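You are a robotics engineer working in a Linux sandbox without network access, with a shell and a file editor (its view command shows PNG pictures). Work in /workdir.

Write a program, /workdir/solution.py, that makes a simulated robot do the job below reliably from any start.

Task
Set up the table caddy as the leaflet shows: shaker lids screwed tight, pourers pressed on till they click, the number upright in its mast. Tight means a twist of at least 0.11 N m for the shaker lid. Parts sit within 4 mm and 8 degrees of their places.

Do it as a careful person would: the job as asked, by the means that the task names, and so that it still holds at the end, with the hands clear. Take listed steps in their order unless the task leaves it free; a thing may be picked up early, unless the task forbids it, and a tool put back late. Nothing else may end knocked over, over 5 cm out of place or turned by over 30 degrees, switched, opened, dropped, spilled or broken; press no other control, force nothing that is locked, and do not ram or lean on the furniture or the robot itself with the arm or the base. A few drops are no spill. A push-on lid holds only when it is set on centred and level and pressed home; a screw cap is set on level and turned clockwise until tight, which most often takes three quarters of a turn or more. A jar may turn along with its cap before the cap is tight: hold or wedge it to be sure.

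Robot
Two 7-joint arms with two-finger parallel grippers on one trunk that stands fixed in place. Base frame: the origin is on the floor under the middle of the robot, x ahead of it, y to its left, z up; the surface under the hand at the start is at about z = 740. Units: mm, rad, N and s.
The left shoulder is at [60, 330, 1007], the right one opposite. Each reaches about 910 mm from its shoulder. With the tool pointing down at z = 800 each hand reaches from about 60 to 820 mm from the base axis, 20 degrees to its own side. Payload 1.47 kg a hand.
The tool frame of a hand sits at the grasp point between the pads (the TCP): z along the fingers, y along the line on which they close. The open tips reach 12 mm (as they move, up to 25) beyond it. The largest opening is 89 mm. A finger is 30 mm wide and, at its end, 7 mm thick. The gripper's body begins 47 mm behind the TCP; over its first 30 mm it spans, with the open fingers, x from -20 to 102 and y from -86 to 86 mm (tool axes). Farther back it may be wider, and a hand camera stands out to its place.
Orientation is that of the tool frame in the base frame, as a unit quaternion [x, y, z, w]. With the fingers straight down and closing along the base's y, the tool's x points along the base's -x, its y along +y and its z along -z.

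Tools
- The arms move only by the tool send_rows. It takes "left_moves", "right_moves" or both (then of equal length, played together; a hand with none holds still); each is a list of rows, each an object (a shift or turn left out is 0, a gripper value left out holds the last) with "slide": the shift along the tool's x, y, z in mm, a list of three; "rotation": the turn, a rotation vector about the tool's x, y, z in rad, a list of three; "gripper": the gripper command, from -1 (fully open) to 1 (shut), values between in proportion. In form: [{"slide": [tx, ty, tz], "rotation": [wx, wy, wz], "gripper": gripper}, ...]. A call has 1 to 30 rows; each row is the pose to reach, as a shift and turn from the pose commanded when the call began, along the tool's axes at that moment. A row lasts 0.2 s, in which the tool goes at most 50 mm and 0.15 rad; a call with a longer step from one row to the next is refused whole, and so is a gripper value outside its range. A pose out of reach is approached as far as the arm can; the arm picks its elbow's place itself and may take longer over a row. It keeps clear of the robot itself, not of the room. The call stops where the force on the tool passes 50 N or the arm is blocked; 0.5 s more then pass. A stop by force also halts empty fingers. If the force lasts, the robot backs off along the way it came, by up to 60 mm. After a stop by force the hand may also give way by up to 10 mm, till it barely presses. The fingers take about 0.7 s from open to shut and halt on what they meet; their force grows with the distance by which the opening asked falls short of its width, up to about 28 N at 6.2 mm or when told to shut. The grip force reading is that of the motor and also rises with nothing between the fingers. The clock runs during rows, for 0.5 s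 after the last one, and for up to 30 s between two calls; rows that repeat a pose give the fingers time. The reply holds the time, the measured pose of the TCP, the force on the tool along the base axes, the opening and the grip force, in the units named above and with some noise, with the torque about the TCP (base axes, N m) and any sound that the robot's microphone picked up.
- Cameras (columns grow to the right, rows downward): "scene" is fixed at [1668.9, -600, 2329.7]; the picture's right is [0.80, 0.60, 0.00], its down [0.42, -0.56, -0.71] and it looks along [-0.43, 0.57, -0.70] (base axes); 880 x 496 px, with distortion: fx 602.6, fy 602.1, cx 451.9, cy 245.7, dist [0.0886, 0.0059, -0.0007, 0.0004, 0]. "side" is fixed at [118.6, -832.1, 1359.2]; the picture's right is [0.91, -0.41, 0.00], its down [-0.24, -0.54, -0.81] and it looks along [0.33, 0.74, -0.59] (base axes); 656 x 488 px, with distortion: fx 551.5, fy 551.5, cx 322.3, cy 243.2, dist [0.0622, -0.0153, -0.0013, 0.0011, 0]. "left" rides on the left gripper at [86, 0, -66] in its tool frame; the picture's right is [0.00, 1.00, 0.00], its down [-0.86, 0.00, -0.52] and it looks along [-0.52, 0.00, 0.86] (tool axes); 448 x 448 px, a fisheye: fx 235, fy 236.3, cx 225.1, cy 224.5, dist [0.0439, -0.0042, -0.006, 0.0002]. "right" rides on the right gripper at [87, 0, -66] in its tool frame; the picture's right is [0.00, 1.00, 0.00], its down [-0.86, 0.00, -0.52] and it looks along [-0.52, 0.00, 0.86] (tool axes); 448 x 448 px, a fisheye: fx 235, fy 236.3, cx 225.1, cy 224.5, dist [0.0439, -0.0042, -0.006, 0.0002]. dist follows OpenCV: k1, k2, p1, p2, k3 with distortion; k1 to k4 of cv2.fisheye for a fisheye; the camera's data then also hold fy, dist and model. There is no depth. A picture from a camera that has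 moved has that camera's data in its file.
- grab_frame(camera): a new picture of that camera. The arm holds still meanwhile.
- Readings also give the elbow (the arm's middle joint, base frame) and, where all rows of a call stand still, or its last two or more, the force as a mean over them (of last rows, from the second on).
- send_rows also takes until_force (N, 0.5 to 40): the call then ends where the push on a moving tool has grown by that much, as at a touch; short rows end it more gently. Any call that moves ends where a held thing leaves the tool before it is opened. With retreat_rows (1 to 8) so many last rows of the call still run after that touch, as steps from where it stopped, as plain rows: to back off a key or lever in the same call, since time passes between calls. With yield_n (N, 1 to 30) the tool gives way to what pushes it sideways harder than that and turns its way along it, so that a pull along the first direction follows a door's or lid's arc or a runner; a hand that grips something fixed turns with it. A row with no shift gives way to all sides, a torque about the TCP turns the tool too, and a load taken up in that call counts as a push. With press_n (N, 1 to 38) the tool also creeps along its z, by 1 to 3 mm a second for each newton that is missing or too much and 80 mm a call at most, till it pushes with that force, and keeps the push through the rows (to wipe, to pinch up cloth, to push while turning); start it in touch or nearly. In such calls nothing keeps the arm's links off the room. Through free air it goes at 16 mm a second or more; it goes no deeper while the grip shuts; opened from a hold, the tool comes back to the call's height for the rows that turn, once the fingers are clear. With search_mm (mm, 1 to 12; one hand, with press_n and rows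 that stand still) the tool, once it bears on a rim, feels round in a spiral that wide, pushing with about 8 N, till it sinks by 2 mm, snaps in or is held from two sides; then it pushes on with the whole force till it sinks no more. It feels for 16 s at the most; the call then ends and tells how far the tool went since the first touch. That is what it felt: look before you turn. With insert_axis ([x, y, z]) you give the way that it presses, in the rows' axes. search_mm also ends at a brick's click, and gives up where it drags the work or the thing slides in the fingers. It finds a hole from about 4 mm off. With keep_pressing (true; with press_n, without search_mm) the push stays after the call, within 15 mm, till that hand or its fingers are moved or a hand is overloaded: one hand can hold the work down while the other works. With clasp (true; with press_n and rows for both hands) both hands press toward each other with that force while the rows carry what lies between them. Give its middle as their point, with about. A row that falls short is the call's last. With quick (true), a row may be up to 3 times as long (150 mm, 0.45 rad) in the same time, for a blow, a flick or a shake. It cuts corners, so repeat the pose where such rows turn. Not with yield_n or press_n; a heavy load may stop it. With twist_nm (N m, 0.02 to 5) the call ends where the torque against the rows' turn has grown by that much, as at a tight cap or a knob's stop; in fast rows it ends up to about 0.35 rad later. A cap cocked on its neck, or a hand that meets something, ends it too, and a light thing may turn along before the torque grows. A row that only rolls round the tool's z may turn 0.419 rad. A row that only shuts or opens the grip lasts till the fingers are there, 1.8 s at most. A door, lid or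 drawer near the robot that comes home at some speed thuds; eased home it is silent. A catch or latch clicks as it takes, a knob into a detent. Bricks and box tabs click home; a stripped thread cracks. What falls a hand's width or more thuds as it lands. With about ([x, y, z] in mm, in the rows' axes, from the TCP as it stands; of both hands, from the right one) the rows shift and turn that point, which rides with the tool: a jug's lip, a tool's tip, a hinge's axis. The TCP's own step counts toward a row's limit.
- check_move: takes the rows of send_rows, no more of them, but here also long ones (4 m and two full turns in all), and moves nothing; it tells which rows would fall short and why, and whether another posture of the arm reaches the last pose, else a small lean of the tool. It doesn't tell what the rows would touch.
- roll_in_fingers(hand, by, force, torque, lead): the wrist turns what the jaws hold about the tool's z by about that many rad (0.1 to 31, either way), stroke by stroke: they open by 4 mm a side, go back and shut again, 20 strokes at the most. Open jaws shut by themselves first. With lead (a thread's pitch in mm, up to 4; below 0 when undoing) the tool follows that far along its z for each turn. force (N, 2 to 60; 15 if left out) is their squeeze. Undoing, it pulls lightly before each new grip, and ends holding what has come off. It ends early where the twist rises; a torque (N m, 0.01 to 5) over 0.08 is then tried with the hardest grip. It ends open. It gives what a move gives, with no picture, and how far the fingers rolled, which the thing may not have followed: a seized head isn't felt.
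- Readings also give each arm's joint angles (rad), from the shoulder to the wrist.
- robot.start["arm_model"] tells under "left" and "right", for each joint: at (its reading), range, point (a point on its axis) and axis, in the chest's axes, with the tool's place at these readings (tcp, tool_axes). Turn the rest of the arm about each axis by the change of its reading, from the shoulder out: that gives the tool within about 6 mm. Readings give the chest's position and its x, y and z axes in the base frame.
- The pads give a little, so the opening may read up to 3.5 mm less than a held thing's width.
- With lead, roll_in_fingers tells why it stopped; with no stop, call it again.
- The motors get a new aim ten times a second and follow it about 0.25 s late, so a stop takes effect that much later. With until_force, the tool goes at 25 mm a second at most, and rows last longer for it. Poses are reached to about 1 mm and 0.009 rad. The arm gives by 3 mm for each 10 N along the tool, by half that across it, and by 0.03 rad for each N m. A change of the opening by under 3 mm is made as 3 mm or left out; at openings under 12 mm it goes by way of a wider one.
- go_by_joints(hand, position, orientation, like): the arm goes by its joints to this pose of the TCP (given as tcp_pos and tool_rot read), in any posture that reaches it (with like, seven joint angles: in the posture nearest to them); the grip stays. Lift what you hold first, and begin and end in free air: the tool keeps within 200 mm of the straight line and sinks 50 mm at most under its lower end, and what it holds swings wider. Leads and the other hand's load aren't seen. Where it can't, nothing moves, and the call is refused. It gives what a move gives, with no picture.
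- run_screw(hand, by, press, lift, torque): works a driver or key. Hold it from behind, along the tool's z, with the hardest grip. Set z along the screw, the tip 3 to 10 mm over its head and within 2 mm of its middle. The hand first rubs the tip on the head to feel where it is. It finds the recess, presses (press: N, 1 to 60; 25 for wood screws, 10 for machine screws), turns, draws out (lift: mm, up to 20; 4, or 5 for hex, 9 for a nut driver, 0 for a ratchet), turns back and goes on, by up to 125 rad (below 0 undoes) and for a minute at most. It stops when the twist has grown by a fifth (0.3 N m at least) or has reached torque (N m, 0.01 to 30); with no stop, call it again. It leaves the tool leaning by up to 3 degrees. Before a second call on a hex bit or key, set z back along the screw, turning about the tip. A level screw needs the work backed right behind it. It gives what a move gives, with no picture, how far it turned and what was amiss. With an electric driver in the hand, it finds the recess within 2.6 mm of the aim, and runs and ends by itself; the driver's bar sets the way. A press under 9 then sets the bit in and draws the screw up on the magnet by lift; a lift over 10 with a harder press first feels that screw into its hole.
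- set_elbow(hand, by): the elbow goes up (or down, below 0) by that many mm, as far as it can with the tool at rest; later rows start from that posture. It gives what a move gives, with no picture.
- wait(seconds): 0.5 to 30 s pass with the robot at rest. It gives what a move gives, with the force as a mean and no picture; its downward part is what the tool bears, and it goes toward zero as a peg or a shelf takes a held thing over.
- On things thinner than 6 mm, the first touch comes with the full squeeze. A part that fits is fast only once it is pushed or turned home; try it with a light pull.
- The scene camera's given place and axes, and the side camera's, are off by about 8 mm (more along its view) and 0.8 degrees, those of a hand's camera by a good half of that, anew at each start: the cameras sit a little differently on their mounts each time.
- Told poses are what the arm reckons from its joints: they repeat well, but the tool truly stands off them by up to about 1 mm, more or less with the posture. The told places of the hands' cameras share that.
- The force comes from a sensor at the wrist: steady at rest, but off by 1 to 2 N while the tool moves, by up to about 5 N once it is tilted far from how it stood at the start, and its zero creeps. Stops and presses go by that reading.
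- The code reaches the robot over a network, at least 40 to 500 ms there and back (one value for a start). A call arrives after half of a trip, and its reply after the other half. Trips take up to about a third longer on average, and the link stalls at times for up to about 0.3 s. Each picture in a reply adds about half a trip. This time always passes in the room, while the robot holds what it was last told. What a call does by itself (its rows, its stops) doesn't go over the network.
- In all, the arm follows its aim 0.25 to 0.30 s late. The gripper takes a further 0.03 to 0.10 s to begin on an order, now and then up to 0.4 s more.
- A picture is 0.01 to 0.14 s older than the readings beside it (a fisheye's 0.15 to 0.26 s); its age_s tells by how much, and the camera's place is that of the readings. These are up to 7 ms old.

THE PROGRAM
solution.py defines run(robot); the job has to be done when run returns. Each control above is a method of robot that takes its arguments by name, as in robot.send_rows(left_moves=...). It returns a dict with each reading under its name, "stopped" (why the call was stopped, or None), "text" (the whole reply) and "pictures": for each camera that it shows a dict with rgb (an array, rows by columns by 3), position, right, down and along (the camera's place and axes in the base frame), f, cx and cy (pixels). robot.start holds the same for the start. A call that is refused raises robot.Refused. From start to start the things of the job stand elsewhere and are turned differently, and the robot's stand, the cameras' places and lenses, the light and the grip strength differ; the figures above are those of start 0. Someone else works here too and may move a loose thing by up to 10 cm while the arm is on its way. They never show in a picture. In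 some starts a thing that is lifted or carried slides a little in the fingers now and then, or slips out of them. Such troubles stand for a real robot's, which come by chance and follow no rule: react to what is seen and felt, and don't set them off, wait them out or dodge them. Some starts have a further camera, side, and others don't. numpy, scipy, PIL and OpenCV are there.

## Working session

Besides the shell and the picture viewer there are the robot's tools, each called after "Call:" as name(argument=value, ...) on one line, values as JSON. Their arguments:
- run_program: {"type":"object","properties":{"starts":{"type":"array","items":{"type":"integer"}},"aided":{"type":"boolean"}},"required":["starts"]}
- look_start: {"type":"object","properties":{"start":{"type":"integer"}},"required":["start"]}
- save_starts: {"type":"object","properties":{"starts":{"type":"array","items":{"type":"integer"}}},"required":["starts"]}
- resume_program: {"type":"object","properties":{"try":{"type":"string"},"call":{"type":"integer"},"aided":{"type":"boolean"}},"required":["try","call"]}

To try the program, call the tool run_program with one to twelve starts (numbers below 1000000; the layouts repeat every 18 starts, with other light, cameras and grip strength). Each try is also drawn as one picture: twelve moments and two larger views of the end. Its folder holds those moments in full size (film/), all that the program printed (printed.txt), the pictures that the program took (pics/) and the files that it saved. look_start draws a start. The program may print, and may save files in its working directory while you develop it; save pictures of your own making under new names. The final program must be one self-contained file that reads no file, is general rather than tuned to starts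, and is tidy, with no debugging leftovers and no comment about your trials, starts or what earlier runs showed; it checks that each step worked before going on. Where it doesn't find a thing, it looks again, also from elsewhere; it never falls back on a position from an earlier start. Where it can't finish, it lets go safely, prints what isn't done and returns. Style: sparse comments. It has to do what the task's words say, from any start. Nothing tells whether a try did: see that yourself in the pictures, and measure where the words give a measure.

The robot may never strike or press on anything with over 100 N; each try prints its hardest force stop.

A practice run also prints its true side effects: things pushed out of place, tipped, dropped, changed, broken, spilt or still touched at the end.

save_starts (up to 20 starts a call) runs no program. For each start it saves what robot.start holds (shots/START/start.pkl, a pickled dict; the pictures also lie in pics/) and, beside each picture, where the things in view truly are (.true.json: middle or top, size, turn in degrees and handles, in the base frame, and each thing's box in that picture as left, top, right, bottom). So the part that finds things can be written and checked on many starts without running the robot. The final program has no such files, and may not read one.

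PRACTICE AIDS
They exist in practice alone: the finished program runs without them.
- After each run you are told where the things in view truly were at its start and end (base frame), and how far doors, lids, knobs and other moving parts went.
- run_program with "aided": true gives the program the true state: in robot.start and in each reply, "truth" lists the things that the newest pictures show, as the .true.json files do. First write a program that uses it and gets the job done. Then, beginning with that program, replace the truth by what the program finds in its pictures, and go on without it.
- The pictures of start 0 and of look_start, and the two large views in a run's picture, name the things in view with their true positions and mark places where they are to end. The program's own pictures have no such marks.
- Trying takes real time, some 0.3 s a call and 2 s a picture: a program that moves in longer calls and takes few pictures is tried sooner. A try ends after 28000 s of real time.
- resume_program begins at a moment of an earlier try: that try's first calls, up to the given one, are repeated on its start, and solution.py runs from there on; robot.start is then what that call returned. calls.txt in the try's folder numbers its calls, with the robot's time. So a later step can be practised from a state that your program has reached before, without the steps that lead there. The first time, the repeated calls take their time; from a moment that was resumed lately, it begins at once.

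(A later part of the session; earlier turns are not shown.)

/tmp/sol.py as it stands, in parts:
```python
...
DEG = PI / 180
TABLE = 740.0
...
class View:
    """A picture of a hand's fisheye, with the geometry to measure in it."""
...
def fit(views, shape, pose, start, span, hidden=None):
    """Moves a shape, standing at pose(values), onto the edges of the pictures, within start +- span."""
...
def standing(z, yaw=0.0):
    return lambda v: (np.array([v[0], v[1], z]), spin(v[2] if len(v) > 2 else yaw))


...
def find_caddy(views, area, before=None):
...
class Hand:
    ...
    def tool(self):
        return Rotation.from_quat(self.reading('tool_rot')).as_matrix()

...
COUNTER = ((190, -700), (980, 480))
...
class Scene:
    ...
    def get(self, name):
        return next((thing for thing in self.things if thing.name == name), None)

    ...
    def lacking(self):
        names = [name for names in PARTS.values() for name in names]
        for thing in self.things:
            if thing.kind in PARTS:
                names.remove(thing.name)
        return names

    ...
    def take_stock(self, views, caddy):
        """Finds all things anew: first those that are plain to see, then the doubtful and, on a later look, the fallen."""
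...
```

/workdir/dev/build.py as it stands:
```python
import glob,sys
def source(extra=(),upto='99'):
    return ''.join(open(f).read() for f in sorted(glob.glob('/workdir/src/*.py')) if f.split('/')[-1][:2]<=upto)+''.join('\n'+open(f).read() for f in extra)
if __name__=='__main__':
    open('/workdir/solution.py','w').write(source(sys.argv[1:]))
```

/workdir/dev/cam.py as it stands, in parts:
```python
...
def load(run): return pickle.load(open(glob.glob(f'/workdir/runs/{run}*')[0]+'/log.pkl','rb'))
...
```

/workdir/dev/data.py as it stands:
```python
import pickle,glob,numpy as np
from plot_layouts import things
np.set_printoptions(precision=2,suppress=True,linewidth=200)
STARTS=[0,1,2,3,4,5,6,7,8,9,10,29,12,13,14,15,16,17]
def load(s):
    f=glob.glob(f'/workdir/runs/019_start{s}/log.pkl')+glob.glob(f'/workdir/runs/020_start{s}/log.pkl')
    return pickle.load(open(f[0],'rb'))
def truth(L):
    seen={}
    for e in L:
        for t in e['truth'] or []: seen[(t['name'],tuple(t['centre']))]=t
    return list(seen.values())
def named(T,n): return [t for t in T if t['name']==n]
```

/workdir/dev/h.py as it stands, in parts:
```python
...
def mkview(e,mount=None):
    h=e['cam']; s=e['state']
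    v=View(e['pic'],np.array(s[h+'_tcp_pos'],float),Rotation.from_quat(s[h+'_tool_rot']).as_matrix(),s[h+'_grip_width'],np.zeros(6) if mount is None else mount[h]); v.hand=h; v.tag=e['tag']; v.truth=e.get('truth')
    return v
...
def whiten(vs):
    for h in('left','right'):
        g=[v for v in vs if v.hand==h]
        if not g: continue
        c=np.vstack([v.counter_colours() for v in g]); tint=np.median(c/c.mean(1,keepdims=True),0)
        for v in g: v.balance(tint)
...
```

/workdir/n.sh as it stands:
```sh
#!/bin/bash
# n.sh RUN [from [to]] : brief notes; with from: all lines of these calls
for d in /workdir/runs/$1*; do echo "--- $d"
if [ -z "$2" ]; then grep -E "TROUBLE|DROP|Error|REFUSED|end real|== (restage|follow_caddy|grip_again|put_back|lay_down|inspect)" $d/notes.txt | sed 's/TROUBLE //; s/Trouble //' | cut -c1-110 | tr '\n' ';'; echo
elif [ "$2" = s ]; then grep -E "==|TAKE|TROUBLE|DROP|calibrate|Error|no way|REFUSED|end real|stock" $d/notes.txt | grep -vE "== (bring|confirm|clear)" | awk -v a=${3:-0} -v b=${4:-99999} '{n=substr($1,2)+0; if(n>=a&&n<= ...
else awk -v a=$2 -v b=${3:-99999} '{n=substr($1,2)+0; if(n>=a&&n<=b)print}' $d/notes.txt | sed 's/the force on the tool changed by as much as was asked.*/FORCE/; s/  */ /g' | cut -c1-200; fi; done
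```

```bash
cd /workdir && ./n.sh 035_start42 975 1003 | grep -vE "caddy v|look|== bring" | cut -c1-170; ./n.sh 035_start43 631 631 | cut -c1-330;  ./n.sh 035_start47 245 266 | grep -vE "caddy v|look" | cut -c1-170; ./n.sh 035_start47 s 70 200 | cut -c1-330
```

```text
--- /workdir/runs/035_start42
[975 1788s] > l 3 {'press_n': 6, 'search_mm': 4} [665. -97.6 856.7] 23.5 62.2 F [-0.3, -3.8, 6.6] Tz -0.03 w 29.7 j67 [0.833, 1.943] {'the left tool went since the first 
[976 1790s] > l 5 [664.3 -96. 874.6] 19.6 61.8 F [-0.3, -0.1, 0.4] Tz 0.02 w 29.7 j67 [0.759, 1.911] 
[978 1792s] > l 4 [664.4 -92.2 910.1] 18.9 61.7 F [-0.5, -0.4, 0.4] Tz 0.03 w 29.7 j67 [0.77, 1.855] 
[979 1794s] > l 3 [664.9 -96.2 910.4] 19.6 61.8 F [-0.2, -0.1, 0.5] Tz 0.03 w 29.7 j67 [0.789, 1.847] 
[980 1797s] > l 9 {'until_force': 12} [664.4 -96.1 874.2] 19.4 61.7 F [-0.2, -0.2, 0.5] Tz 0.04 w 29.7 j67 [0.761, 1.908] 
[981 1797s] HELD 338 pourer v 143 0.59 0.58 0.59 0.58 0.50 0.53 d [ 4.7 0. -8.8] err [ 3.6 0.9 -7.9] tilt 0.5/0
[981 1797s] fit 351 vinegar v 143 (5, 5, 0, 0, 0, 0) score 0.54 seen 0.40 d [-1. -0.8 0. ] err [-0.8 0.6 0.5] tilt 0.0/0
[981 1797s] fit 352 vinegar v 143 (2.5, 2.5, 2.5, 0, 0, 0.0) score 0.60 seen 0.38 d [-0.4 -1.1 6.1] err [-1.1 0.1 6.6] tilt 0.0/0
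[983 1800s] > l 4 [664.3 -95.7 922.4] 19.7 61.7 F [-0.2, -0.4, 0.4] Tz 0.06 w 29.7 j67 [0.792, 1.838] 
[984 1802s] > l 3 [ 659.4 -100.1 922.1] 20.0 62.0 F [-0.1, -0.3, 0.5] Tz 0.05 w 29.7 j67 [0.819, 1.84] 
[985 1804s] > l 9 {'until_force': 12} [ 659.7 -100.2 888.2] 20.2 62.0 F [0.0, -0.6, 0.5] Tz 0.09 w 29.7 j67 [0.789, 1.897] 
[986 1804s] HELD 354 pourer v 144 0.64 0.61 0.66 0.61 0.50 0.51 d [-0.1 -0. -0.1] err [ 3.7 1. -7.9] tilt 0.3/0
[986 1804s] fit 367 vinegar v 144 (5, 5, 0, 0, 0, 0) score 0.60 seen 0.43 d [ 0.5 -0.2 0. ] err [-0.9 -0.1 0.5] tilt 0.0/0
[986 1804s] fit 368 vinegar v 144 (2.5, 2.5, 2.5, 0, 0, 0.0) score 0.60 seen 0.42 d [ 0.3 -0.1 -1.3] err [-0.8 0.1 -0.8] tilt 0.0/0
[987 1807s] > l 3 [ 659.7 -100.1 888.2] 20.2 62.0 F [0.0, -0.7, 0.6] Tz 0.1 w 29.7 j67 [0.791, 1.897] 
[988 1810s] > l 16 {'until_force': 4} [ 660.4 -100.1 863.3] 20.2 62.0 F [-0.1, -0.4, 0.9] Tz 0.04 w 29.7 j67 [0.771, 1.934] FORCE
[989 1828s] > l 3 {'press_n': 6, 'search_mm': 4} [661.9 -99.7 863.6] 20.7 62.0 F [-0.7, -0.3, 6.0] Tz 0.1 w 29.7 j67 [0.777, 1.936] {'the left tool went since the first t
[990 1830s] > l 6 [659.7 -99.4 883. ] 19.0 61.7 F [0.1, -0.6, 0.5] Tz 0.1 w 29.7 j67 [0.761, 1.902] 
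[992 1832s] > l 4 [659.2 -98.4 914.5] 17.9 61.3 F [0.0, -0.6, 0.4] Tz 0.09 w 29.7 j67 [0.759, 1.854] 
[993 1833s] > l 3 [ 659.3 -100. 913.9] 19.1 61.7 F [0.2, -0.9, 0.6] Tz 0.14 w 29.7 j67 [0.787, 1.85] 
[994 1836s] > l 8 {'until_force': 12} [659.5 -99. 882.9] 19.1 61.7 F [0.1, -0.7, 0.6] Tz 0.11 w 29.7 j67 [0.759, 1.904] 
[995 1836s] HELD 370 pourer v 145 0.61 0.57 0.61 0.58 0.49 0.39 d [ 0.3 0. -0.8] err [ 4. 1. -8.1] tilt 0.4/0
[995 1836s] fit 383 vinegar v 145 (5, 5, 0, 0, 0, 0) score 0.63 seen 0.38 d [ 0.2 -0.1 0. ] err [-0.7 0.2 0.5] tilt 0.0/0
[995 1836s] fit 384 vinegar v 145 (2.5, 2.5, 2.5, 0, 0, 0.0) score 0.64 seen 0.38 d [ 0.3 -0.2 1.3] err [-0.7 0.1 1.8] tilt 0.0/0
[996 1838s] > l 3 [ 659.6 -100.3 889.1] 20.1 62.0 F [-0.1, -0.8, 0.6] Tz 0.12 w 29.7 j67 [0.787, 1.901] 
[997 1842s] > l 16 {'until_force': 4} [ 660.8 -100.6 863.2] 20.1 62.0 F [0.3, -0.5, 1.1] Tz 0.11 w 29.7 j67 [0.77, 1.937] FORCE
[998 1842s] == confirm left 
[999 1844s] > l 3 [ 659. -101. 863.3] 20.1 62.0 F [0.1, -0.7, 0.9] Tz 0.11 w 29.7 j67 [0.77, 1.939] 
[1000 1845s] > l 1 {'g': 0.02} [ 659.1 -100.9 863.2] 20.1 62.0 F [0.2, -0.7, 0.8] Tz 0.1 w 43.7 j67 [0.77, 1.939] 
[1001 1848s] > l 6 [ 657.1 -102. 912.9] 20.0 62.0 F [0.3, -0.5, 0.5] Tz 0.08 w 43.7 j67 [0.806, 1.866] 
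[1002 1848s] fit 389 pourer v 147 (4, 4, 0, 0, 0, 0) score 0.21 seen 0.80 d [ 3.1 -1. 0. ] err [ 4.7 -136.8 -0. ] tilt 0.0/0
[1002 1848s] TROUBLE Trouble the pourer does not sit in its place
[1002 1848s] == clear
[1003 1852s] > l 6 [ 658.2 -101.1 957.7] 20.0 62.0 F [0.0, -0.5, 0.4] Tz 0.08 w 43.7 j67 [0.846, 1.787] 
--- /workdir/runs/035_start43
[631 1306s] look 101
[631 1306s] fit 179 herbs v 90 (4, 4, 0, 0, 0, 0) score 0.51 seen 4.00 d [ 1. -0.8 0. ] err [ 0.8 -0.7 0. ] tilt 0.0/0
[631 1306s] fit 180 mast v 100 (4, 4, 0, 0, 0, 4) score 0.71 seen 1.81 d [ 0.5 -0.1 0. ] err [1. 0.3 0.5] tilt 0.0/0
[631 1306s] fit 181 card v 98 (4, 4, 0, 0, 0, 4) score 0.66 seen 2.23 d [ 1.1 -0. 0. ] err [1.4 0.5 0. ] tilt 0.0/0
[631 1306s] fit 182 oil v 96 (4, 4, 0, 0, 0, 0) score 0.30 seen 4.00 d [-3. -0.4 0. ] err [-142.3 -138. 8.5] tilt 0.0/0
[631 1306s] fit 183 vinegar v 97 (4, 4, 0, 0, 0, 0) score 0.27 seen 4.00 d [0.2 1.1 0. ] err [-263. 30.7 8.5] tilt 0.0/0
[631 1306s] fit 184 lid v 90 (4, 4, 4, 0, 0, 4) score 0.05 seen 3.87 d [ 1.8 -2.6 -6.9] err [-58.4 28.5 -6.9] tilt 0.0/0
[631 1306s] stock ['oil'] caddy(555,9) leaflet(810,27) holder(716,-300) chili*(573,41) cheese*(632,7) mast*(717,-255) card*(715,-340) herbs*(512,72) lid*(632,7) lid*(573,41) pourer/90(590,-276) pourer
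[631 1306s] TROUBLE Trouble not found: oil
[631 1306s] == clear
--- /workdir/runs/035_start47
[245 449s] TAKE herbs left cost 4.4 yaw -50 lean 16 set -60
[246 452s] > l 1 {'g': -0.51} [720.9 -65. 858.8] -59.0 28.2 F [0.0, 0.6, -0.7] Tz -0.02 w 67.2 j67 [0.904, -1.056] 
[248 454s] > l 3 [720.7 -64.4 883.3] -59.0 28.2 F [-0.1, 0.5, -0.5] Tz -0.01 w 67.2 j67 [0.937, -1.028] 
[249 458s] > l 15 [730.6 286.6 887.3] -50.0 16.2 F [-0.3, 0.5, -0.5] Tz 0.0 w 67.2 j67 [1.134, -1.339] 
[250 461s] > l 10 {'until_force': 12} [730.9 286.6 850.3] -50.0 16.2 F [0.0, 0.5, -0.5] Tz -0.01 w 67.2 j67 [1.082, -1.381] 
[251 461s] fit 147 herbs v 52 (12, 12, 0, 0, 0, 0) score 0.52 seen 1.00 d [-0.4 -0.6 0. ] err [-0.5 0.1 0. ] tilt 0.0/0
[251 461s] fit 148 herbs v 52 (2.5, 2.5, 2.5, 0, 0, 0.0) score 0.54 seen 1.00 d [ 0.3 -1.2 2.3] err [ 0.2 -0.5 2.3] tilt 0.0/0
[252 463s] > l 3 [731.1 285.8 838.4] -50.0 16.2 F [0.0, 0.4, -0.5] Tz -0.01 w 67.2 j67 [1.061, -1.389] 
[253 466s] > l 11 {'until_force': 8} [731. 285.9 795.3] -50.0 16.2 F [0.2, 0.4, -0.5] Tz -0.02 w 67.2 j67 [0.99, -1.426] 
[254 466s] fit 149 herbs v 53 (5, 5, 0, 0, 0, 0) score 0.60 seen 1.00 d [-1.4 1. 0. ] err [-1.2 0.5 0. ] tilt 0.0/0
[254 466s] fit 150 herbs v 53 (2.5, 2.5, 2.5, 0, 0, 0.0) score 0.65 seen 1.00 d [-1.1 0.6 0.9] err [-0.9 0.1 0.9] tilt 0.0/0
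[255 469s] > l 1 {'g': 1} [730.9 286. 795.4] -50.0 16.2 F [0.1, 0.3, -0.4] Tz -0.02 w 48.0 j67 [0.99, -1.426] 
[256 471s] > l 5 [730.3 286.2 823.5] -50.0 16.2 F [0.0, 0.6, -1.9] Tz -0.01 w 48.0 j67 [1.04, -1.407] 
[256 471s] == bring left 
[258 473s] > l 3 [729.6 285.9 837.6] -50.0 16.2 F [-0.1, 0.7, -2.2] Tz -0.02 w 48.0 j67 [1.058, -1.393] 
[259 476s] > l 13 [723.5 -0.1 899.3] -59.9 16.4 F [0.0, 0.7, -1.9] Tz -0.02 w 48.0 j67 [1.206, -0.951] 
[260 480s] > l 14 {'until_force': 12} [723.6 0.1 839. ] -59.9 16.4 F [0.0, 0.5, -1.8] Tz -0.01 w 48.0 j67 [1.105, -1.012] 
[261 480s] HELD 152 herbs v 54 0.59 0.74 0.48 0.53 0.45 0.47 d [-2.2 -0.5 5.2] err [ 0.6 -1.6 4.6] tilt 6.1/0
[262 483s] > l 3 [722.5 3. 834. ] -60.0 22.7 F [0.0, 0.6, -2.1] Tz -0.01 w 48.0 j67 [0.965, -1.147] 
[263 485s] > l 18 {'until_force': 4} [722.6 3.6 821.1] -60.0 22.6 F [-0.1, 0.7, -2.0] Tz -0.02 w 48.0 j67 [0.944, -1.157] FORCE
[264 504s] > l 3 {'press_n': 6, 'search_mm': 4} [715.3 -0.6 803.6] -58.4 23.0 F [5.4, 0.8, 2.8] Tz 0.02 w 48.0 j67 [0.848, -1.15] {'the left tool went since the first tou
[265 506s] > l 6 [719.3 1.4 828.3] -60.3 22.4 F [0.0, 0.4, -2.1] Tz 0.0 w 48.0 j67 [0.941, -1.133] 
[265 506s] == bring left 
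[265 506s] TROUBLE Trouble the herbs cannot be set down as it is held
[265 506s] == clear
[266 508s] > l 6 [715.9 0.7 867.4] -60.2 22.3 F [0.1, 0.4, -2.2] Tz -0.01 w 48.0 j67 [0.99, -1.094] 
[266 508s] == put_back left
--- /workdir/runs/035_start47
[70 103s] DROP cheese [689.8 107.2 850.4   0.4   0.4]
[73 108s] TROUBLE Trouble dropped
[131 202s] stock [] caddy(691,-71) leaflet(832,118) holder(698,-280) mast*(704,-236) card*(692,-320) cheese(679,159) herbs(732,286) chili(597,322) vinegar(520,31) oil(513,173) lid(744,-417) lid(850,-202) lid(572,-268) pourer/90(522,-164) pourer/90(564,-97)
[131 202s] == seat_jar cheese
[132 202s] TAKE cheese right cost 5.2 yaw 30 lean 24 set -40
[148 263s] TROUBLE Lost the caddy is not where it was
[148 263s] == follow_caddy right
[160 284s] TROUBLE Lost the caddy is not where it was
[160 284s] == follow_caddy right
[172 307s] TROUBLE Lost the caddy is not where it was
[172 307s] == follow_caddy right
[188 343s] TROUBLE Lost the caddy is not where it was
[194 355s] TROUBLE Lost the caddy is not where it was
[194 355s] == follow_caddy right
```

```bash
cd /workdir && ./n.sh 035_start47 143 205 | grep -E "fit|HELD|until|press|TROUB" | cut -c1-170; ./n.sh 035_start42 958 975 | grep -vE "caddy v|look|== bring" | cut -c1-170; ./n.sh 035_start43 s 574 690 | cut -c1-420
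```

```text
[147 263s] > r 19 {'until_force': 12} [ 725.4 -137.8 838.4] -40.0 24.0 F [-0.9, 1.2, -0.6] Tz -0.02 w 47.6 j67 [0.925, 1.487] 
[148 263s] HELD 34 cheese v 30 0.44 0.38 0.45 0.49 0.44 0.48 d [ 3.5 -0.4 4. ] err [ 2.8 -1.2 4. ] tilt 0.1/0
[148 263s] fit 45 caddy v 30 (12, 12, 0, 0, 0, 4) score 0.42 seen 0.15 d [ 0.2 -5.5 0. ] err [5. 1. 0.] tilt 0.0/0
[148 263s] fit 46 caddy v 30 (2.5, 2.5, 2.5, 0, 0, 0.6666666666666666) score 0.41 seen 0.16 d [-0.3 -6.1 -2.7] err [ 5.6 0.5 -2.7] tilt 0.0/0
[148 263s] TROUBLE Lost the caddy is not where it was
[159 284s] > r 14 {'until_force': 12} [ 723.3 -134.4 833.9] -39.8 24.0 F [-0.6, 1.3, -1.1] Tz -0.04 w 47.6 j67 [0.916, 1.492] 
[160 284s] HELD 48 cheese v 33 0.46 0.46 0.50 0.47 0.45 0.48 d [-0.7 -0.2 -6.7] err [ 2. -1.4 -3.1] tilt 0.1/0
[160 284s] fit 59 caddy v 33 (12, 12, 0, 0, 0, 4) score 0.47 seen 0.18 d [ 1.2 -3.5 0. ] err [3.2 2.7 0. ] tilt 0.0/0
[160 284s] fit 60 caddy v 33 (2.5, 2.5, 2.5, 0, 0, 0.6666666666666666) score 0.47 seen 0.18 d [ 1.2 -3.4 0.3] err [3.1 2.6 0.3] tilt 0.0/0
[160 284s] TROUBLE Lost the caddy is not where it was
[171 307s] > r 17 {'until_force': 12} [ 723.7 -134.8 840.5] -39.9 23.8 F [-0.5, 0.9, -1.1] Tz -0.03 w 47.6 j67 [0.922, 1.484] 
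[172 307s] HELD 62 cheese v 36 0.45 0.50 0.31 0.47 0.43 0.37 d [-0.6 -0.5 -0.8] err [ 0.6 -0.7 -4.4] tilt 0.3/0
[172 307s] fit 73 caddy v 36 (12, 12, 0, 0, 0, 4) score 0.51 seen 0.15 d [ 0.6 -2.1 0. ] err [1.6 1.9 0. ] tilt 0.0/0
[172 307s] fit 74 caddy v 36 (2.5, 2.5, 2.5, 0, 0, 0.6666666666666666) score 0.49 seen 0.17 d [ 0.9 -3. 0.7] err [2.4 2.3 0.7] tilt 0.0/0
[172 307s] TROUBLE Lost the caddy is not where it was
[183 331s] > r 17 {'until_force': 12} [ 724.2 -134.2 841.5] -39.9 24.0 F [-0.8, 1.2, -1.1] Tz -0.03 w 47.6 j67 [0.932, 1.492] 
[184 331s] HELD 76 cheese v 39 0.43 0.45 0.37 0.45 0.42 0.37 d [-0.1 -0.2 -1.4] err [ 0.9 -1.4 -4.8] tilt 0.1/0
[184 331s] fit 87 caddy v 39 (12, 12, 0, 0, 0, 4) score 0.60 seen 0.13 d [-0.9 0.4 0. ] err [-0.8 0.3 0. ] tilt 0.0/0
[184 331s] fit 88 caddy v 39 (2.5, 2.5, 2.5, 0, 0, 0.6666666666666666) score 0.65 seen 0.12 d [-1.1 0.4 2.9] err [-0.8 0.1 2.9] tilt 0.0/0
[186 338s] > r 18 {'until_force': 4} [ 724.8 -136.3 823.4] -39.9 24.2 F [-1.0, -0.9, -1.2] Tz -0.02 w 47.6 j67 [0.906, 1.508] FORCE
[187 343s] > r 3 {'press_n': 6, 'search_mm': 4} [ 724.6 -135.4 802.3] -39.9 22.8 F [-0.3, 0.8, 0.2] Tz -0.01 w 47.6 j67 [0.86, 1.51] it sank and bears again, or is held f
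[188 343s] fit 89 caddy v 40 (12, 12, 0, 0, 0, 4) score 0.42 seen 0.13 d [ 2.1 -5.5 0. ] err [5.6 0.4 0. ] tilt 0.0/0
[188 343s] fit 90 caddy v 40 (2.5, 2.5, 2.5, 0, 0, 0.6666666666666666) score 0.45 seen 0.17 d [ 2.4 -5.8 -1.8] err [ 5.9 0.6 -1.8] tilt 0.0/0
[188 343s] TROUBLE Lost the caddy is not where it was
[193 355s] > r 17 {'until_force': 12} [ 725.6 -136.7 843.3] -39.8 23.7 F [-0.8, 1.3, -1.0] Tz -0.04 w 47.6 j67 [0.918, 1.466] 
[194 355s] HELD 92 cheese v 41 0.41 0.46 0.42 0.45 0.38 0.46 d [0.5 0.1 3.5] err [ 1.8 -2. -1.5] tilt 0.4/0
[194 355s] fit 103 caddy v 41 (12, 12, 0, 0, 0, 4) score 0.48 seen 0.11 d [ 4.1 -2.9 0. ] err [3. 2.3 0. ] tilt 0.0/0
[194 355s] fit 104 caddy v 41 (2.5, 2.5, 2.5, 0, 0, 0.6666666666666666) score 0.37 seen 0.15 d [ 3.3 -4.1 -3. ] err [ 4.3 1.5 -3. ] tilt 0.0/0
[194 355s] TROUBLE Lost the caddy is not where it was
[205 375s] > r 8 {'until_force': 12} [ 723.4 -132.8 839.4] -40.0 24.1 F [-0.9, 1.4, -1.2] Tz -0.03 w 47.6 j67 [0.922, 1.485] 
--- /workdir/runs/035_start42
[958 1737s] > l 6 [ 415.2 -182.7 836.8] 171.1 -28.1 F [-0.6, -0.6, 0.4] Tz 0.07 w 48.7 j67 [0.77, -1.508] 
[959 1739s] > l 6 {'until_force': 12} [ 414.8 -182.9 819.4] 171.1 -28.1 F [-0.8, -0.2, 0.5] Tz 0.05 w 48.7 j67 [0.75, -1.473] 
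[960 1739s] fit 317 pourer v 140 (12, 12, 0, 0, 0, 12) score 0.71 seen 1.00 d [-2.4 -0.3 0. ] err [ 1.7 -0. 0. ] tilt 90.0/90
[960 1739s] fit 318 pourer v 140 (2.5, 2.5, 2.5, 0, 0, 2.0) score 0.78 seen 1.00 d [-0.5 -0.3 1.6] err [-0.2 0.3 1.6] tilt 90.0/90
[961 1741s] > l 3 [ 415.8 -181.1 808.4] 170.5 -28.1 F [-0.5, -0.3, 0.4] Tz 0.05 w 48.7 j67 [0.728, -1.459] 
[962 1744s] > l 10 {'until_force': 8} [ 416. -181.6 770.5] 170.5 -28.1 F [-0.4, -0.4, 0.5] Tz 0.06 w 48.7 j67 [0.689, -1.386] 
[963 1744s] fit 319 pourer v 141 (5, 5, 0, 0, 0, 12) score 0.53 seen 1.00 d [-2.1 -0.4 0. ] err [1.9 0.2 0. ] tilt 90.0/90
[963 1744s] fit 320 pourer v 141 (2.5, 2.5, 2.5, 0, 0, 2.0) score 0.76 seen 1.00 d [ 0.1 -0.4 1.4] err [-0.3 0.7 1.4] tilt 90.0/90
[964 1746s] > l 1 {'g': 1} [ 416. -181.6 770.7] 170.5 -28.1 F [-0.2, -0.3, 0.6] Tz 0.06 w 30.0 j67 [0.689, -1.386] 
[965 1748s] > l 5 [ 416.5 -181.5 799. ] 170.5 -28.1 F [-0.6, -0.3, 0.1] Tz 0.05 w 30.0 j67 [0.717, -1.442] 
[967 1750s] > l 3 [ 416.3 -180.9 815.4] 170.5 -28.1 F [-0.3, -0.2, 0.3] Tz 0.05 w 30.0 j67 [0.733, -1.475] 
[968 1755s] > l 22 [ 479. -137.4 843.7] -74.2 0.0 F [-0.5, -0.3, 0.2] Tz 0.04 w 30.0 j67 [1.038, -0.291] 
[969 1760s] > l 22 [ 642.3 -102.8 914. ] 20.0 48.3 F [-0.3, -0.3, 0.5] Tz 0.05 w 30.0 j67 [0.836, 1.637] 
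[970 1762s] > l 4 [664.2 -99.3 916.5] 20.1 62.0 F [-0.4, -0.2, 0.4] Tz 0.03 w 30.0 j67 [0.808, 1.848] 
[971 1765s] > l 10 {'until_force': 12} [664. -99.5 880.2] 20.1 62.0 F [-0.4, -0.1, 0.4] Tz 0.02 w 30.0 j67 [0.778, 1.908] 
[972 1765s] HELD 322 pourer v 142 0.70 0.67 0.53 0.65 0.50 0.48 d [-1.4 -0.3 0.3] err [-1.4 -0.9 1. ] tilt 0.1/1
[972 1765s] fit 335 vinegar v 142 (5, 5, 0, 0, 0, 0) score 0.56 seen 0.40 d [-0.9 0.2 0. ] err [-0.9 0.7 0.5] tilt 0.0/0
[972 1765s] fit 336 vinegar v 142 (2.5, 2.5, 2.5, 0, 0, 0.0) score 0.62 seen 0.38 d [-0.2 -0.2 6.1] err [-1.2 -0. 6.6] tilt 0.0/0
[973 1767s] > l 3 [664.8 -98.6 880.3] 20.1 62.0 F [-0.3, -0.1, 0.5] Tz 0.02 w 30.0 j67 [0.777, 1.908] 
[974 1771s] > l 17 {'until_force': 4} [665.4 -99.9 856.9] 20.0 62.0 F [-0.4, -1.0, 1.7] Tz 0.03 w 30.0 j67 [0.757, 1.95] FORCE
[975 1788s] > l 3 {'press_n': 6, 'search_mm': 4} [665. -97.6 856.7] 23.5 62.2 F [-0.3, -3.8, 6.6] Tz -0.03 w 29.7 j67 [0.833, 1.943] {'the left tool went since the first 
--- /workdir/runs/035_start43
[574 1211s] TROUBLE Trouble dropped
[631 1306s] stock ['oil'] caddy(555,9) leaflet(810,27) holder(716,-300) chili*(573,41) cheese*(632,7) mast*(717,-255) card*(715,-340) herbs*(512,72) lid*(632,7) lid*(573,41) pourer/90(590,-276) pourer/90(461,-154) vinegar(742,-23) lid/180(512,248)
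[631 1306s] TROUBLE Trouble not found: oil
[685 1430s] stock [] caddy(555,9) leaflet(809,29) holder(716,-299) chili*(573,40) cheese*(632,6) mast*(717,-254) card*(715,-339) herbs*(512,72) lid*(632,6) lid*(573,40) pourer/90(590,-275) pourer/90(461,-154) vinegar(742,-22) oil(737,81) lid/180(511,248)
[685 1430s] == screw_lid herbs
[685 1430s] == restage lid 
[685 1430s] == restage lid 
[688 1464s] TAKE lid left cost 6.4 yaw -90 lean 62 set 260
```

```bash
cd /workdir && ls runs/035_start45/pics | tr '\n' ' '; cat runs/035_start45/pics/057_right.json | head -c 900; echo; grep -E "calibrate|TROUBLE" runs/035_start45/notes.txt; grep -B1 look runs/035_start45/notes.txt | grep '>' | cut -c1-120; ls -la runs/035_start45
```

```text
000_left.json 000_left.png 000_right.json 000_right.png 000_scene.json 000_scene.png 000_side.json 000_side.png 011_left.json 011_left.png 017_left.json 017_left.png 022_left.json 022_left.png 027_left.json 027_left.png 031_left.json 031_left.png 035_left.json 035_left.png 039_left.json 039_left.png 047_right.json 047_right.png 051_right.json 051_right.png 056_right.json 056_right.png 060_right.json 060_right.png 064_right.json 064_right.png 068_right.json 068_right.png 
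[32 46s] calibrate [ 1.2 -2.7  3.5  0.4 -0.9  0.3] [672.5 -41.2   4.7] [0.15, 0.16, 0.15, 0.23, 0.29, 0.37]
[57 76s] calibrate [ 2.5 -1.6  0.  -0.1  0.6  0.2] [671.9 -42.    4.7] [0.19, 0.16, 0.24, 0.2, 0.25, 0.27]
[8 18s]    > l 1 {'g': -1.0} [ 519.9   -0.2 1060.6] -0.2 9.8 F [0.0, 0.2, -0.2] Tz -0.01 w 88.7 j67 [1.243, 0.702]  
[13 26s]    > l 9 {'until_force': 12} [569.9 -43.1 984.9] -0.2 9.8 F [0.0, 0.2, 0.1] Tz 0.0 w 88.7 j67 [1.134, 0.733]  
[17 29s]    > l 7  [ 600.1   60.5 1029.4] -29.8 15.1 F [-0.4, 0.0, 0.0] Tz 0.01 w 88.7 j67 [0.991, -0.051]  
[21 34s]    > l 3 {'until_force': 12} [ 600.2  130.  1000. ] -99.9 10.0 F [0.0, -0.1, 0.2] Tz 0.0 w 88.7 j67 [1.251, -1.
[24 38s]    > l 16  [ 610.1  249.6 1030. ] -0.0 20.2 F [-0.3, 0.4, -0.1] Tz -0.02 w 88.7 j67 [0.819, 0.204]  
[28 43s]    > l 3 {'until_force': 12} [ 600.4  220.1 1000.3] 80.0 10.1 F [0.0, 0.1, -0.3] Tz -0.01 w 88.7 j67 [1.285, 1.
[31 46s]    > l 10  [ 560.5  280.3 1009.6] 135.0 0.2 F [-0.1, -0.2, 0.0] Tz 0.0 w 88.7 j67 [1.248, 2.45]  
[38 56s]    > r 3 {'until_force': 12} [569.7 -42.7 984.6] 0.0 9.9 F [0.0, -0.3, 0.0] Tz 0.0 w 88.7 j67 [1.04, 0.632]  
[42 60s]    > r 7  [ 599.2  -59.9 1030. ] 29.8 15.0 F [0.0, 0.0, 0.0] Tz 0.0 w 88.7 j67 [0.997, -0.028]  
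[46 64s]    > r 3 {'until_force': 12} [ 599.9 -209.6  999.5] 100.0 10.0 F [0.2, -0.2, 0.1] Tz 0.01 w 88.7 j67 [1.257, -1
[49 68s]    > r 16  [ 610.1 -329.3 1030. ] -0.0 19.8 F [0.0, 0.2, 0.0] Tz -0.02 w 88.7 j67 [0.819, 0.002]  
[53 73s]    > r 3 {'until_force': 12} [ 599.8 -299.4  999.4] -79.8 10.0 F [0.1, -0.1, -0.2] Tz 0.0 w 88.7 j67 [1.234, 1.
[56 76s]    > r 10  [ 560.  -359.5 1009.5] -134.8 0.1 F [0.0, 0.0, 0.0] Tz -0.01 w 88.7 j67 [1.237, 2.295]  
total 1560
drwxr-xr-x  4 agent agent    4096 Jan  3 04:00 .
drwxr-xr-x 78 agent agent    4096 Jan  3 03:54 ..
-rw-r--r--  1 agent agent    1154 Jan  1  1970 calls.txt
drwxr-xr-x  2 agent agent    4096 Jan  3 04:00 film
-rw-r--r--  1 agent agent 1475620 Jan  1  1970 film.png
-rw-r--r--  1 agent agent    3713 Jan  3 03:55 notes.txt
drwxr-xr-x  2 agent agent    4096 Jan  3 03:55 pics
-rw-r--r--  1 agent agent       0 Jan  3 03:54 printed.txt
-rw-r--r--  1 agent agent   92537 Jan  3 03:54 solution.pycat: runs/035_start45/pics/057_right.json: No such file or directory
```

```bash
cd /workdir/dev && cat ../runs/035_start45/pics/056_right.json | head -c 700; echo; cat > /tmp/r45.py <<'E'
from h import *
import json,resource
from PIL import Image
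M={'left':np.array([1.2,-2.7,3.5,.4,-.9,.3]),'right':np.array([2.5,-1.6,0,-.1,.6,.2])}
ref=load(0); vs=[]
for f in sorted(glob.glob('/workdir/runs/035_start45/pics/0[1-6]*.json'))[1:]:
    p=json.load(open(f)); p['rgb']=np.array(Image.open(f[:-4]+'png').convert('RGB')); h='left' if 'left' in f.split('/')[-1] else 'right'
    e=[e for e in ref if e['cam']==h][0]; v0=mkview(e)
    for k in 'f','fy','cx','cy','dist': p.setdefault(k,p.get('fx'))
    fr=np.array([p['right'],p['down'],p['along']]).T; tool=fr@v0.told[1].T@v0.tool; tcp=np.array(p['position'])-tool@v0.tool.T@(v0.told[0]-v0.tcp)
    v=View(p,tcp,tool,88.7,M[h]); v.hand=h; vs.append(v)
whiten(vs); del ref
rss=lambda:resource.getrusage(resource.RUSAGE_SELF).ru_maxrss/1e3
print(len(vs),rss()); t=time.time()
c=fit(vs,caddy_shape,standing(TABLE),find_caddy(vs,COUNTER),(6,6,3*DEG)); print(c.values,rss(),time.time()-t)
for n in('find_leaflet','find_holder','find_loose','find_fallen'):
    def w(*a,_f=getattr(sol,n),_n=n):
        r=_f(*a); print(_n,rss(),round(time.time()-t),flush=True); return r
    setattr(sol,n,w)
sc=Scene(); sc.take_stock(vs,c); print(sc.lacking(),rss(),time.time()-t)
E
PYTHONPATH=.:$PYTHONPATH timeout 500 python3 /tmp/r45.py
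```

```text
{"position": [586.2, -136.5, 1079.1], "right": [0.9848, 0.1736, -0.0001], "down": [0.162, -0.9184, 0.361], "along": [0.0626, -0.3555, -0.9325], "f": 235.0, "cx": 225.1, "cy": 224.5, "fy": 236.3, "dist": [0.0439, -0.0042, -0.006, 0.0002], "model": "fisheye", "age_s": 0.173}
12 141.328
[672.2  -41.63   4.69] 263.772 3.298708915710449
find_leaflet 263.772 4
find_holder 532.46 14
find_loose 532.46 15
find_loose 532.46 17
find_loose 532.46 19
find_loose 532.46 27
[] 532.46 27.42132568359375
```

```bash
cd /workdir && for f in $(grep -l "left the tool" runs/*/notes.txt); do echo "-- $f"; grep -E "^\[.*(>|TAKE)" $f | awk '/TAKE/{take=$0} /g.: 1}/{g=$0} /left the tool/{print "  " take; print "  " g; print "  " $0}' | sed 's/  */ /g; s/F \[.*\] Tz//; s/j67.*the held/ /; s/j67.*//' | cut -c1-110; done; ls runs | wc -l; grep -l "end real" runs/*/notes.txt | wc -l
```

```text
-- runs/032_start0/notes.txt
 [110 209s] TAKE herbs right cost 2.2 yaw -20 lean 0 set -20
 [120 229s] > r 1 {'g': 1} [331. 127.9 795.4] -19.9 -0.2  0.01 w 48.1 
 [123 233s] > r 5 [330.2 127.2 897.6] -20.0 -0.5  0.0 w 29.7   thing left the tool; the commanded pose is now 
-- runs/032_start1/notes.txt
 [539 860s] TAKE pourer right cost 1.6 yaw 259 lean 48 set -90
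 [549 873s] > r 1 {'g': 1} [ 498.8 -354.2 768.7] -99.5 47.9  -0.02 w 29.6 
 [583 920s] > r 6 [ 663.3 -103. 917.7] -80.0 -0.2  -0.05 w 13.3   thing left the tool; the commanded pose is n
 [539 860s] TAKE pourer right cost 1.6 yaw 259 lean 48 set -90
 [549 873s] > r 1 {'g': 1} [ 498.8 -354.2 768.7] -99.5 47.9  -0.02 w 29.6 
 [664 1030s] > r 6 [ 664.5 -102. 918.7] -80.3 -0.7  -0.04 w 12.5   thing left the tool; the commanded pose is 
 [539 860s] TAKE pourer right cost 1.6 yaw 259 lean 48 set -90
 [549 873s] > r 1 {'g': 1} [ 498.8 -354.2 768.7] -99.5 47.9  -0.02 w 29.6 
 [743 1138s] > r 6 [ 664.7 -102.3 917.9] -80.1 -0.3  -0.05 w 13.3   thing left the tool; the commanded pose is
 [539 860s] TAKE pourer right cost 1.6 yaw 259 lean 48 set -90
 [549 873s] > r 1 {'g': 1} [ 498.8 -354.2 768.7] -99.5 47.9  -0.02 w 29.6 
 [822 1246s] > r 6 [ 664.9 -103.8 918.7] -80.2 -0.6  -0.06 w 13.3   thing left the tool; the commanded pose is
 [539 860s] TAKE pourer right cost 1.6 yaw 259 lean 48 set -90
 [549 873s] > r 1 {'g': 1} [ 498.8 -354.2 768.7] -99.5 47.9  -0.02 w 29.6 
 [902 1355s] > r 6 [ 665.3 -102.5 920.1] -80.3 -0.6  -0.06 w 12.8   thing left the tool; the commanded pose is
 [539 860s] TAKE pourer right cost 1.6 yaw 259 lean 48 set -90
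 [549 873s] > r 1 {'g': 1} [ 498.8 -354.2 768.7] -99.5 47.9  -0.02 w 29.6 
 [981 1463s] > r 6 [ 665.7 -103.4 918.1] -79.9 -0.3  -0.06 w 13.3   thing left the tool; the commanded pose is
 [539 860s] TAKE pourer right cost 1.6 yaw 259 lean 48 set -90
 [549 873s] > r 1 {'g': 1} [ 498.8 -354.2 768.7] -99.5 47.9  -0.02 w 29.6 
 [1060 1572s] > r 6 [ 665.5 -103.7 923.9] -69.9 -0.3  -0.06 w 13.3   thing left the tool; the commanded pose i
 [539 860s] TAKE pourer right cost 1.6 yaw 259 lean 48 set -90
 [549 873s] > r 1 {'g': 1} [ 498.8 -354.2 768.7] -99.5 47.9  -0.02 w 29.6 
 [1139 1680s] > r 6 [ 665.1 -101.6 918.8] -70.0 0.1  -0.05 w 12.5   thing left the tool; the commanded pose is
-- runs/033_start5/notes.txt
 [63 114s] TAKE lid right cost 1.3 yaw 10 lean -8 set 10
 [72 126s] > r 1 {'g': 1} [ 411.5 -301.5 766.5] 10.1 -8.0  0.0 w 46.8 
 [76 132s] > r 10 [ 481.5 -201.5 865.1] 10.0 -8.2  0.0 w 0.0   thing left the tool; the commanded pose is now 
-- runs/035_start36/notes.txt
 [270 546s] TAKE lid left cost 2.8 yaw -40 lean 8 set 30
 [280 568s] > l 1 {'g': 1} [ 408.7 -290. 766.5] -40.1 7.9  0.0 w 46.4 
 [283 572s] > l 4 [ 408.5 -289.9 851.1] -40.0 7.9  0.01 w 0.0   thing left the tool; the commanded pose is now
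-- runs/035_start37/notes.txt
 [417 906s] TAKE pourer right cost 4.1 yaw -143 lean 0 set 280
 [427 930s] > r 1 {'g': 1} [ 582.2 -191.2 766. ] -144.1 0.1  -0.02 w 29.6 
 [431 937s] > r 11 [ 564.6 -253.5 807.8] -80.0 0.3  -0.01 w 0.0   thing left the tool; the commanded pose is n
-- runs/035_start38/notes.txt
 [131 253s] TAKE lid right cost 0.3 yaw 30 lean 0 set 30
 [141 277s] > r 1 {'g': 1} [ 609.9 -360. 764.3] 30.3 0.1  -0.01 w 45.9 
 [145 284s] > r 16 [ 581.2 -286.3 845.8] 30.0 0.1  -0.02 w 0.0   thing left the tool; the commanded pose is no
 [585 1285s] TAKE pourer left cost 4.2 yaw 354 lean 32 set 20
 [595 1307s] > l 1 {'g': 1} [ 489.6 -205.6 770.5] -7.0 32.1  0.0 w 29.7 
 [599 1315s] > l 8 [ 605.2 -148.5 810.3] 20.1 6.2  -0.01 w 0.0   thing left the tool; the commanded pose is no
-- runs/035_start39/notes.txt
 [464 906s] TAKE pourer right cost 2.6 yaw 25 lean 0 set 280
 [475 932s] > r 1 {'g': 1} [ 613.5 -274.7 766.5] 23.4 -0.0  0.02 w 29.9 
 [478 936s] > r 7 [ 612.3 -274.4 939.8] 23.4 -0.0  0.01 w 0.0   thing left the tool; the commanded pose is now
-- runs/035_start40/notes.txt
 [386 829s] TAKE pourer right cost 6.3 yaw -116 lean -28 set 110
 [397 856s] > r 1 {'g': 1} [ 529.1 -306.7 769.1] -114.4 -27.9  0.05 w 29.7 
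 [449 993s] > r 4 [498.2 -39.3 894.5] 109.8 0.8  0.0 w 12.8   thing left the tool; the commanded pose is now t
-- runs/035_start43/notes.txt
 [482 1011s] TAKE lid right cost 2.6 yaw 340 lean 55 set 170
 [492 1033s] > r 1 {'g': 1} [545.2 209.4 770.2] -20.0 55.2  -0.23 w 46.4 
 [497 1046s] > r 11 [557.9 201.1 811.2] 169.9 -35.1  -0.08 w 0.0   thing left the tool; the commanded pose is 
 [897 1910s] TAKE pourer right cost 5.9 yaw -44 lean -28 set -30
 [907 1931s] > r 1 {'g': 1} [ 596. -283.1 770.9] -44.5 -27.6  -0.02 w 30.0 
 [939 2010s] > r 4 [479.1 9.3 894.5] -29.9 0.4  -0.01 w 13.2   thing left the tool; the commanded pose is now 
76
34
```

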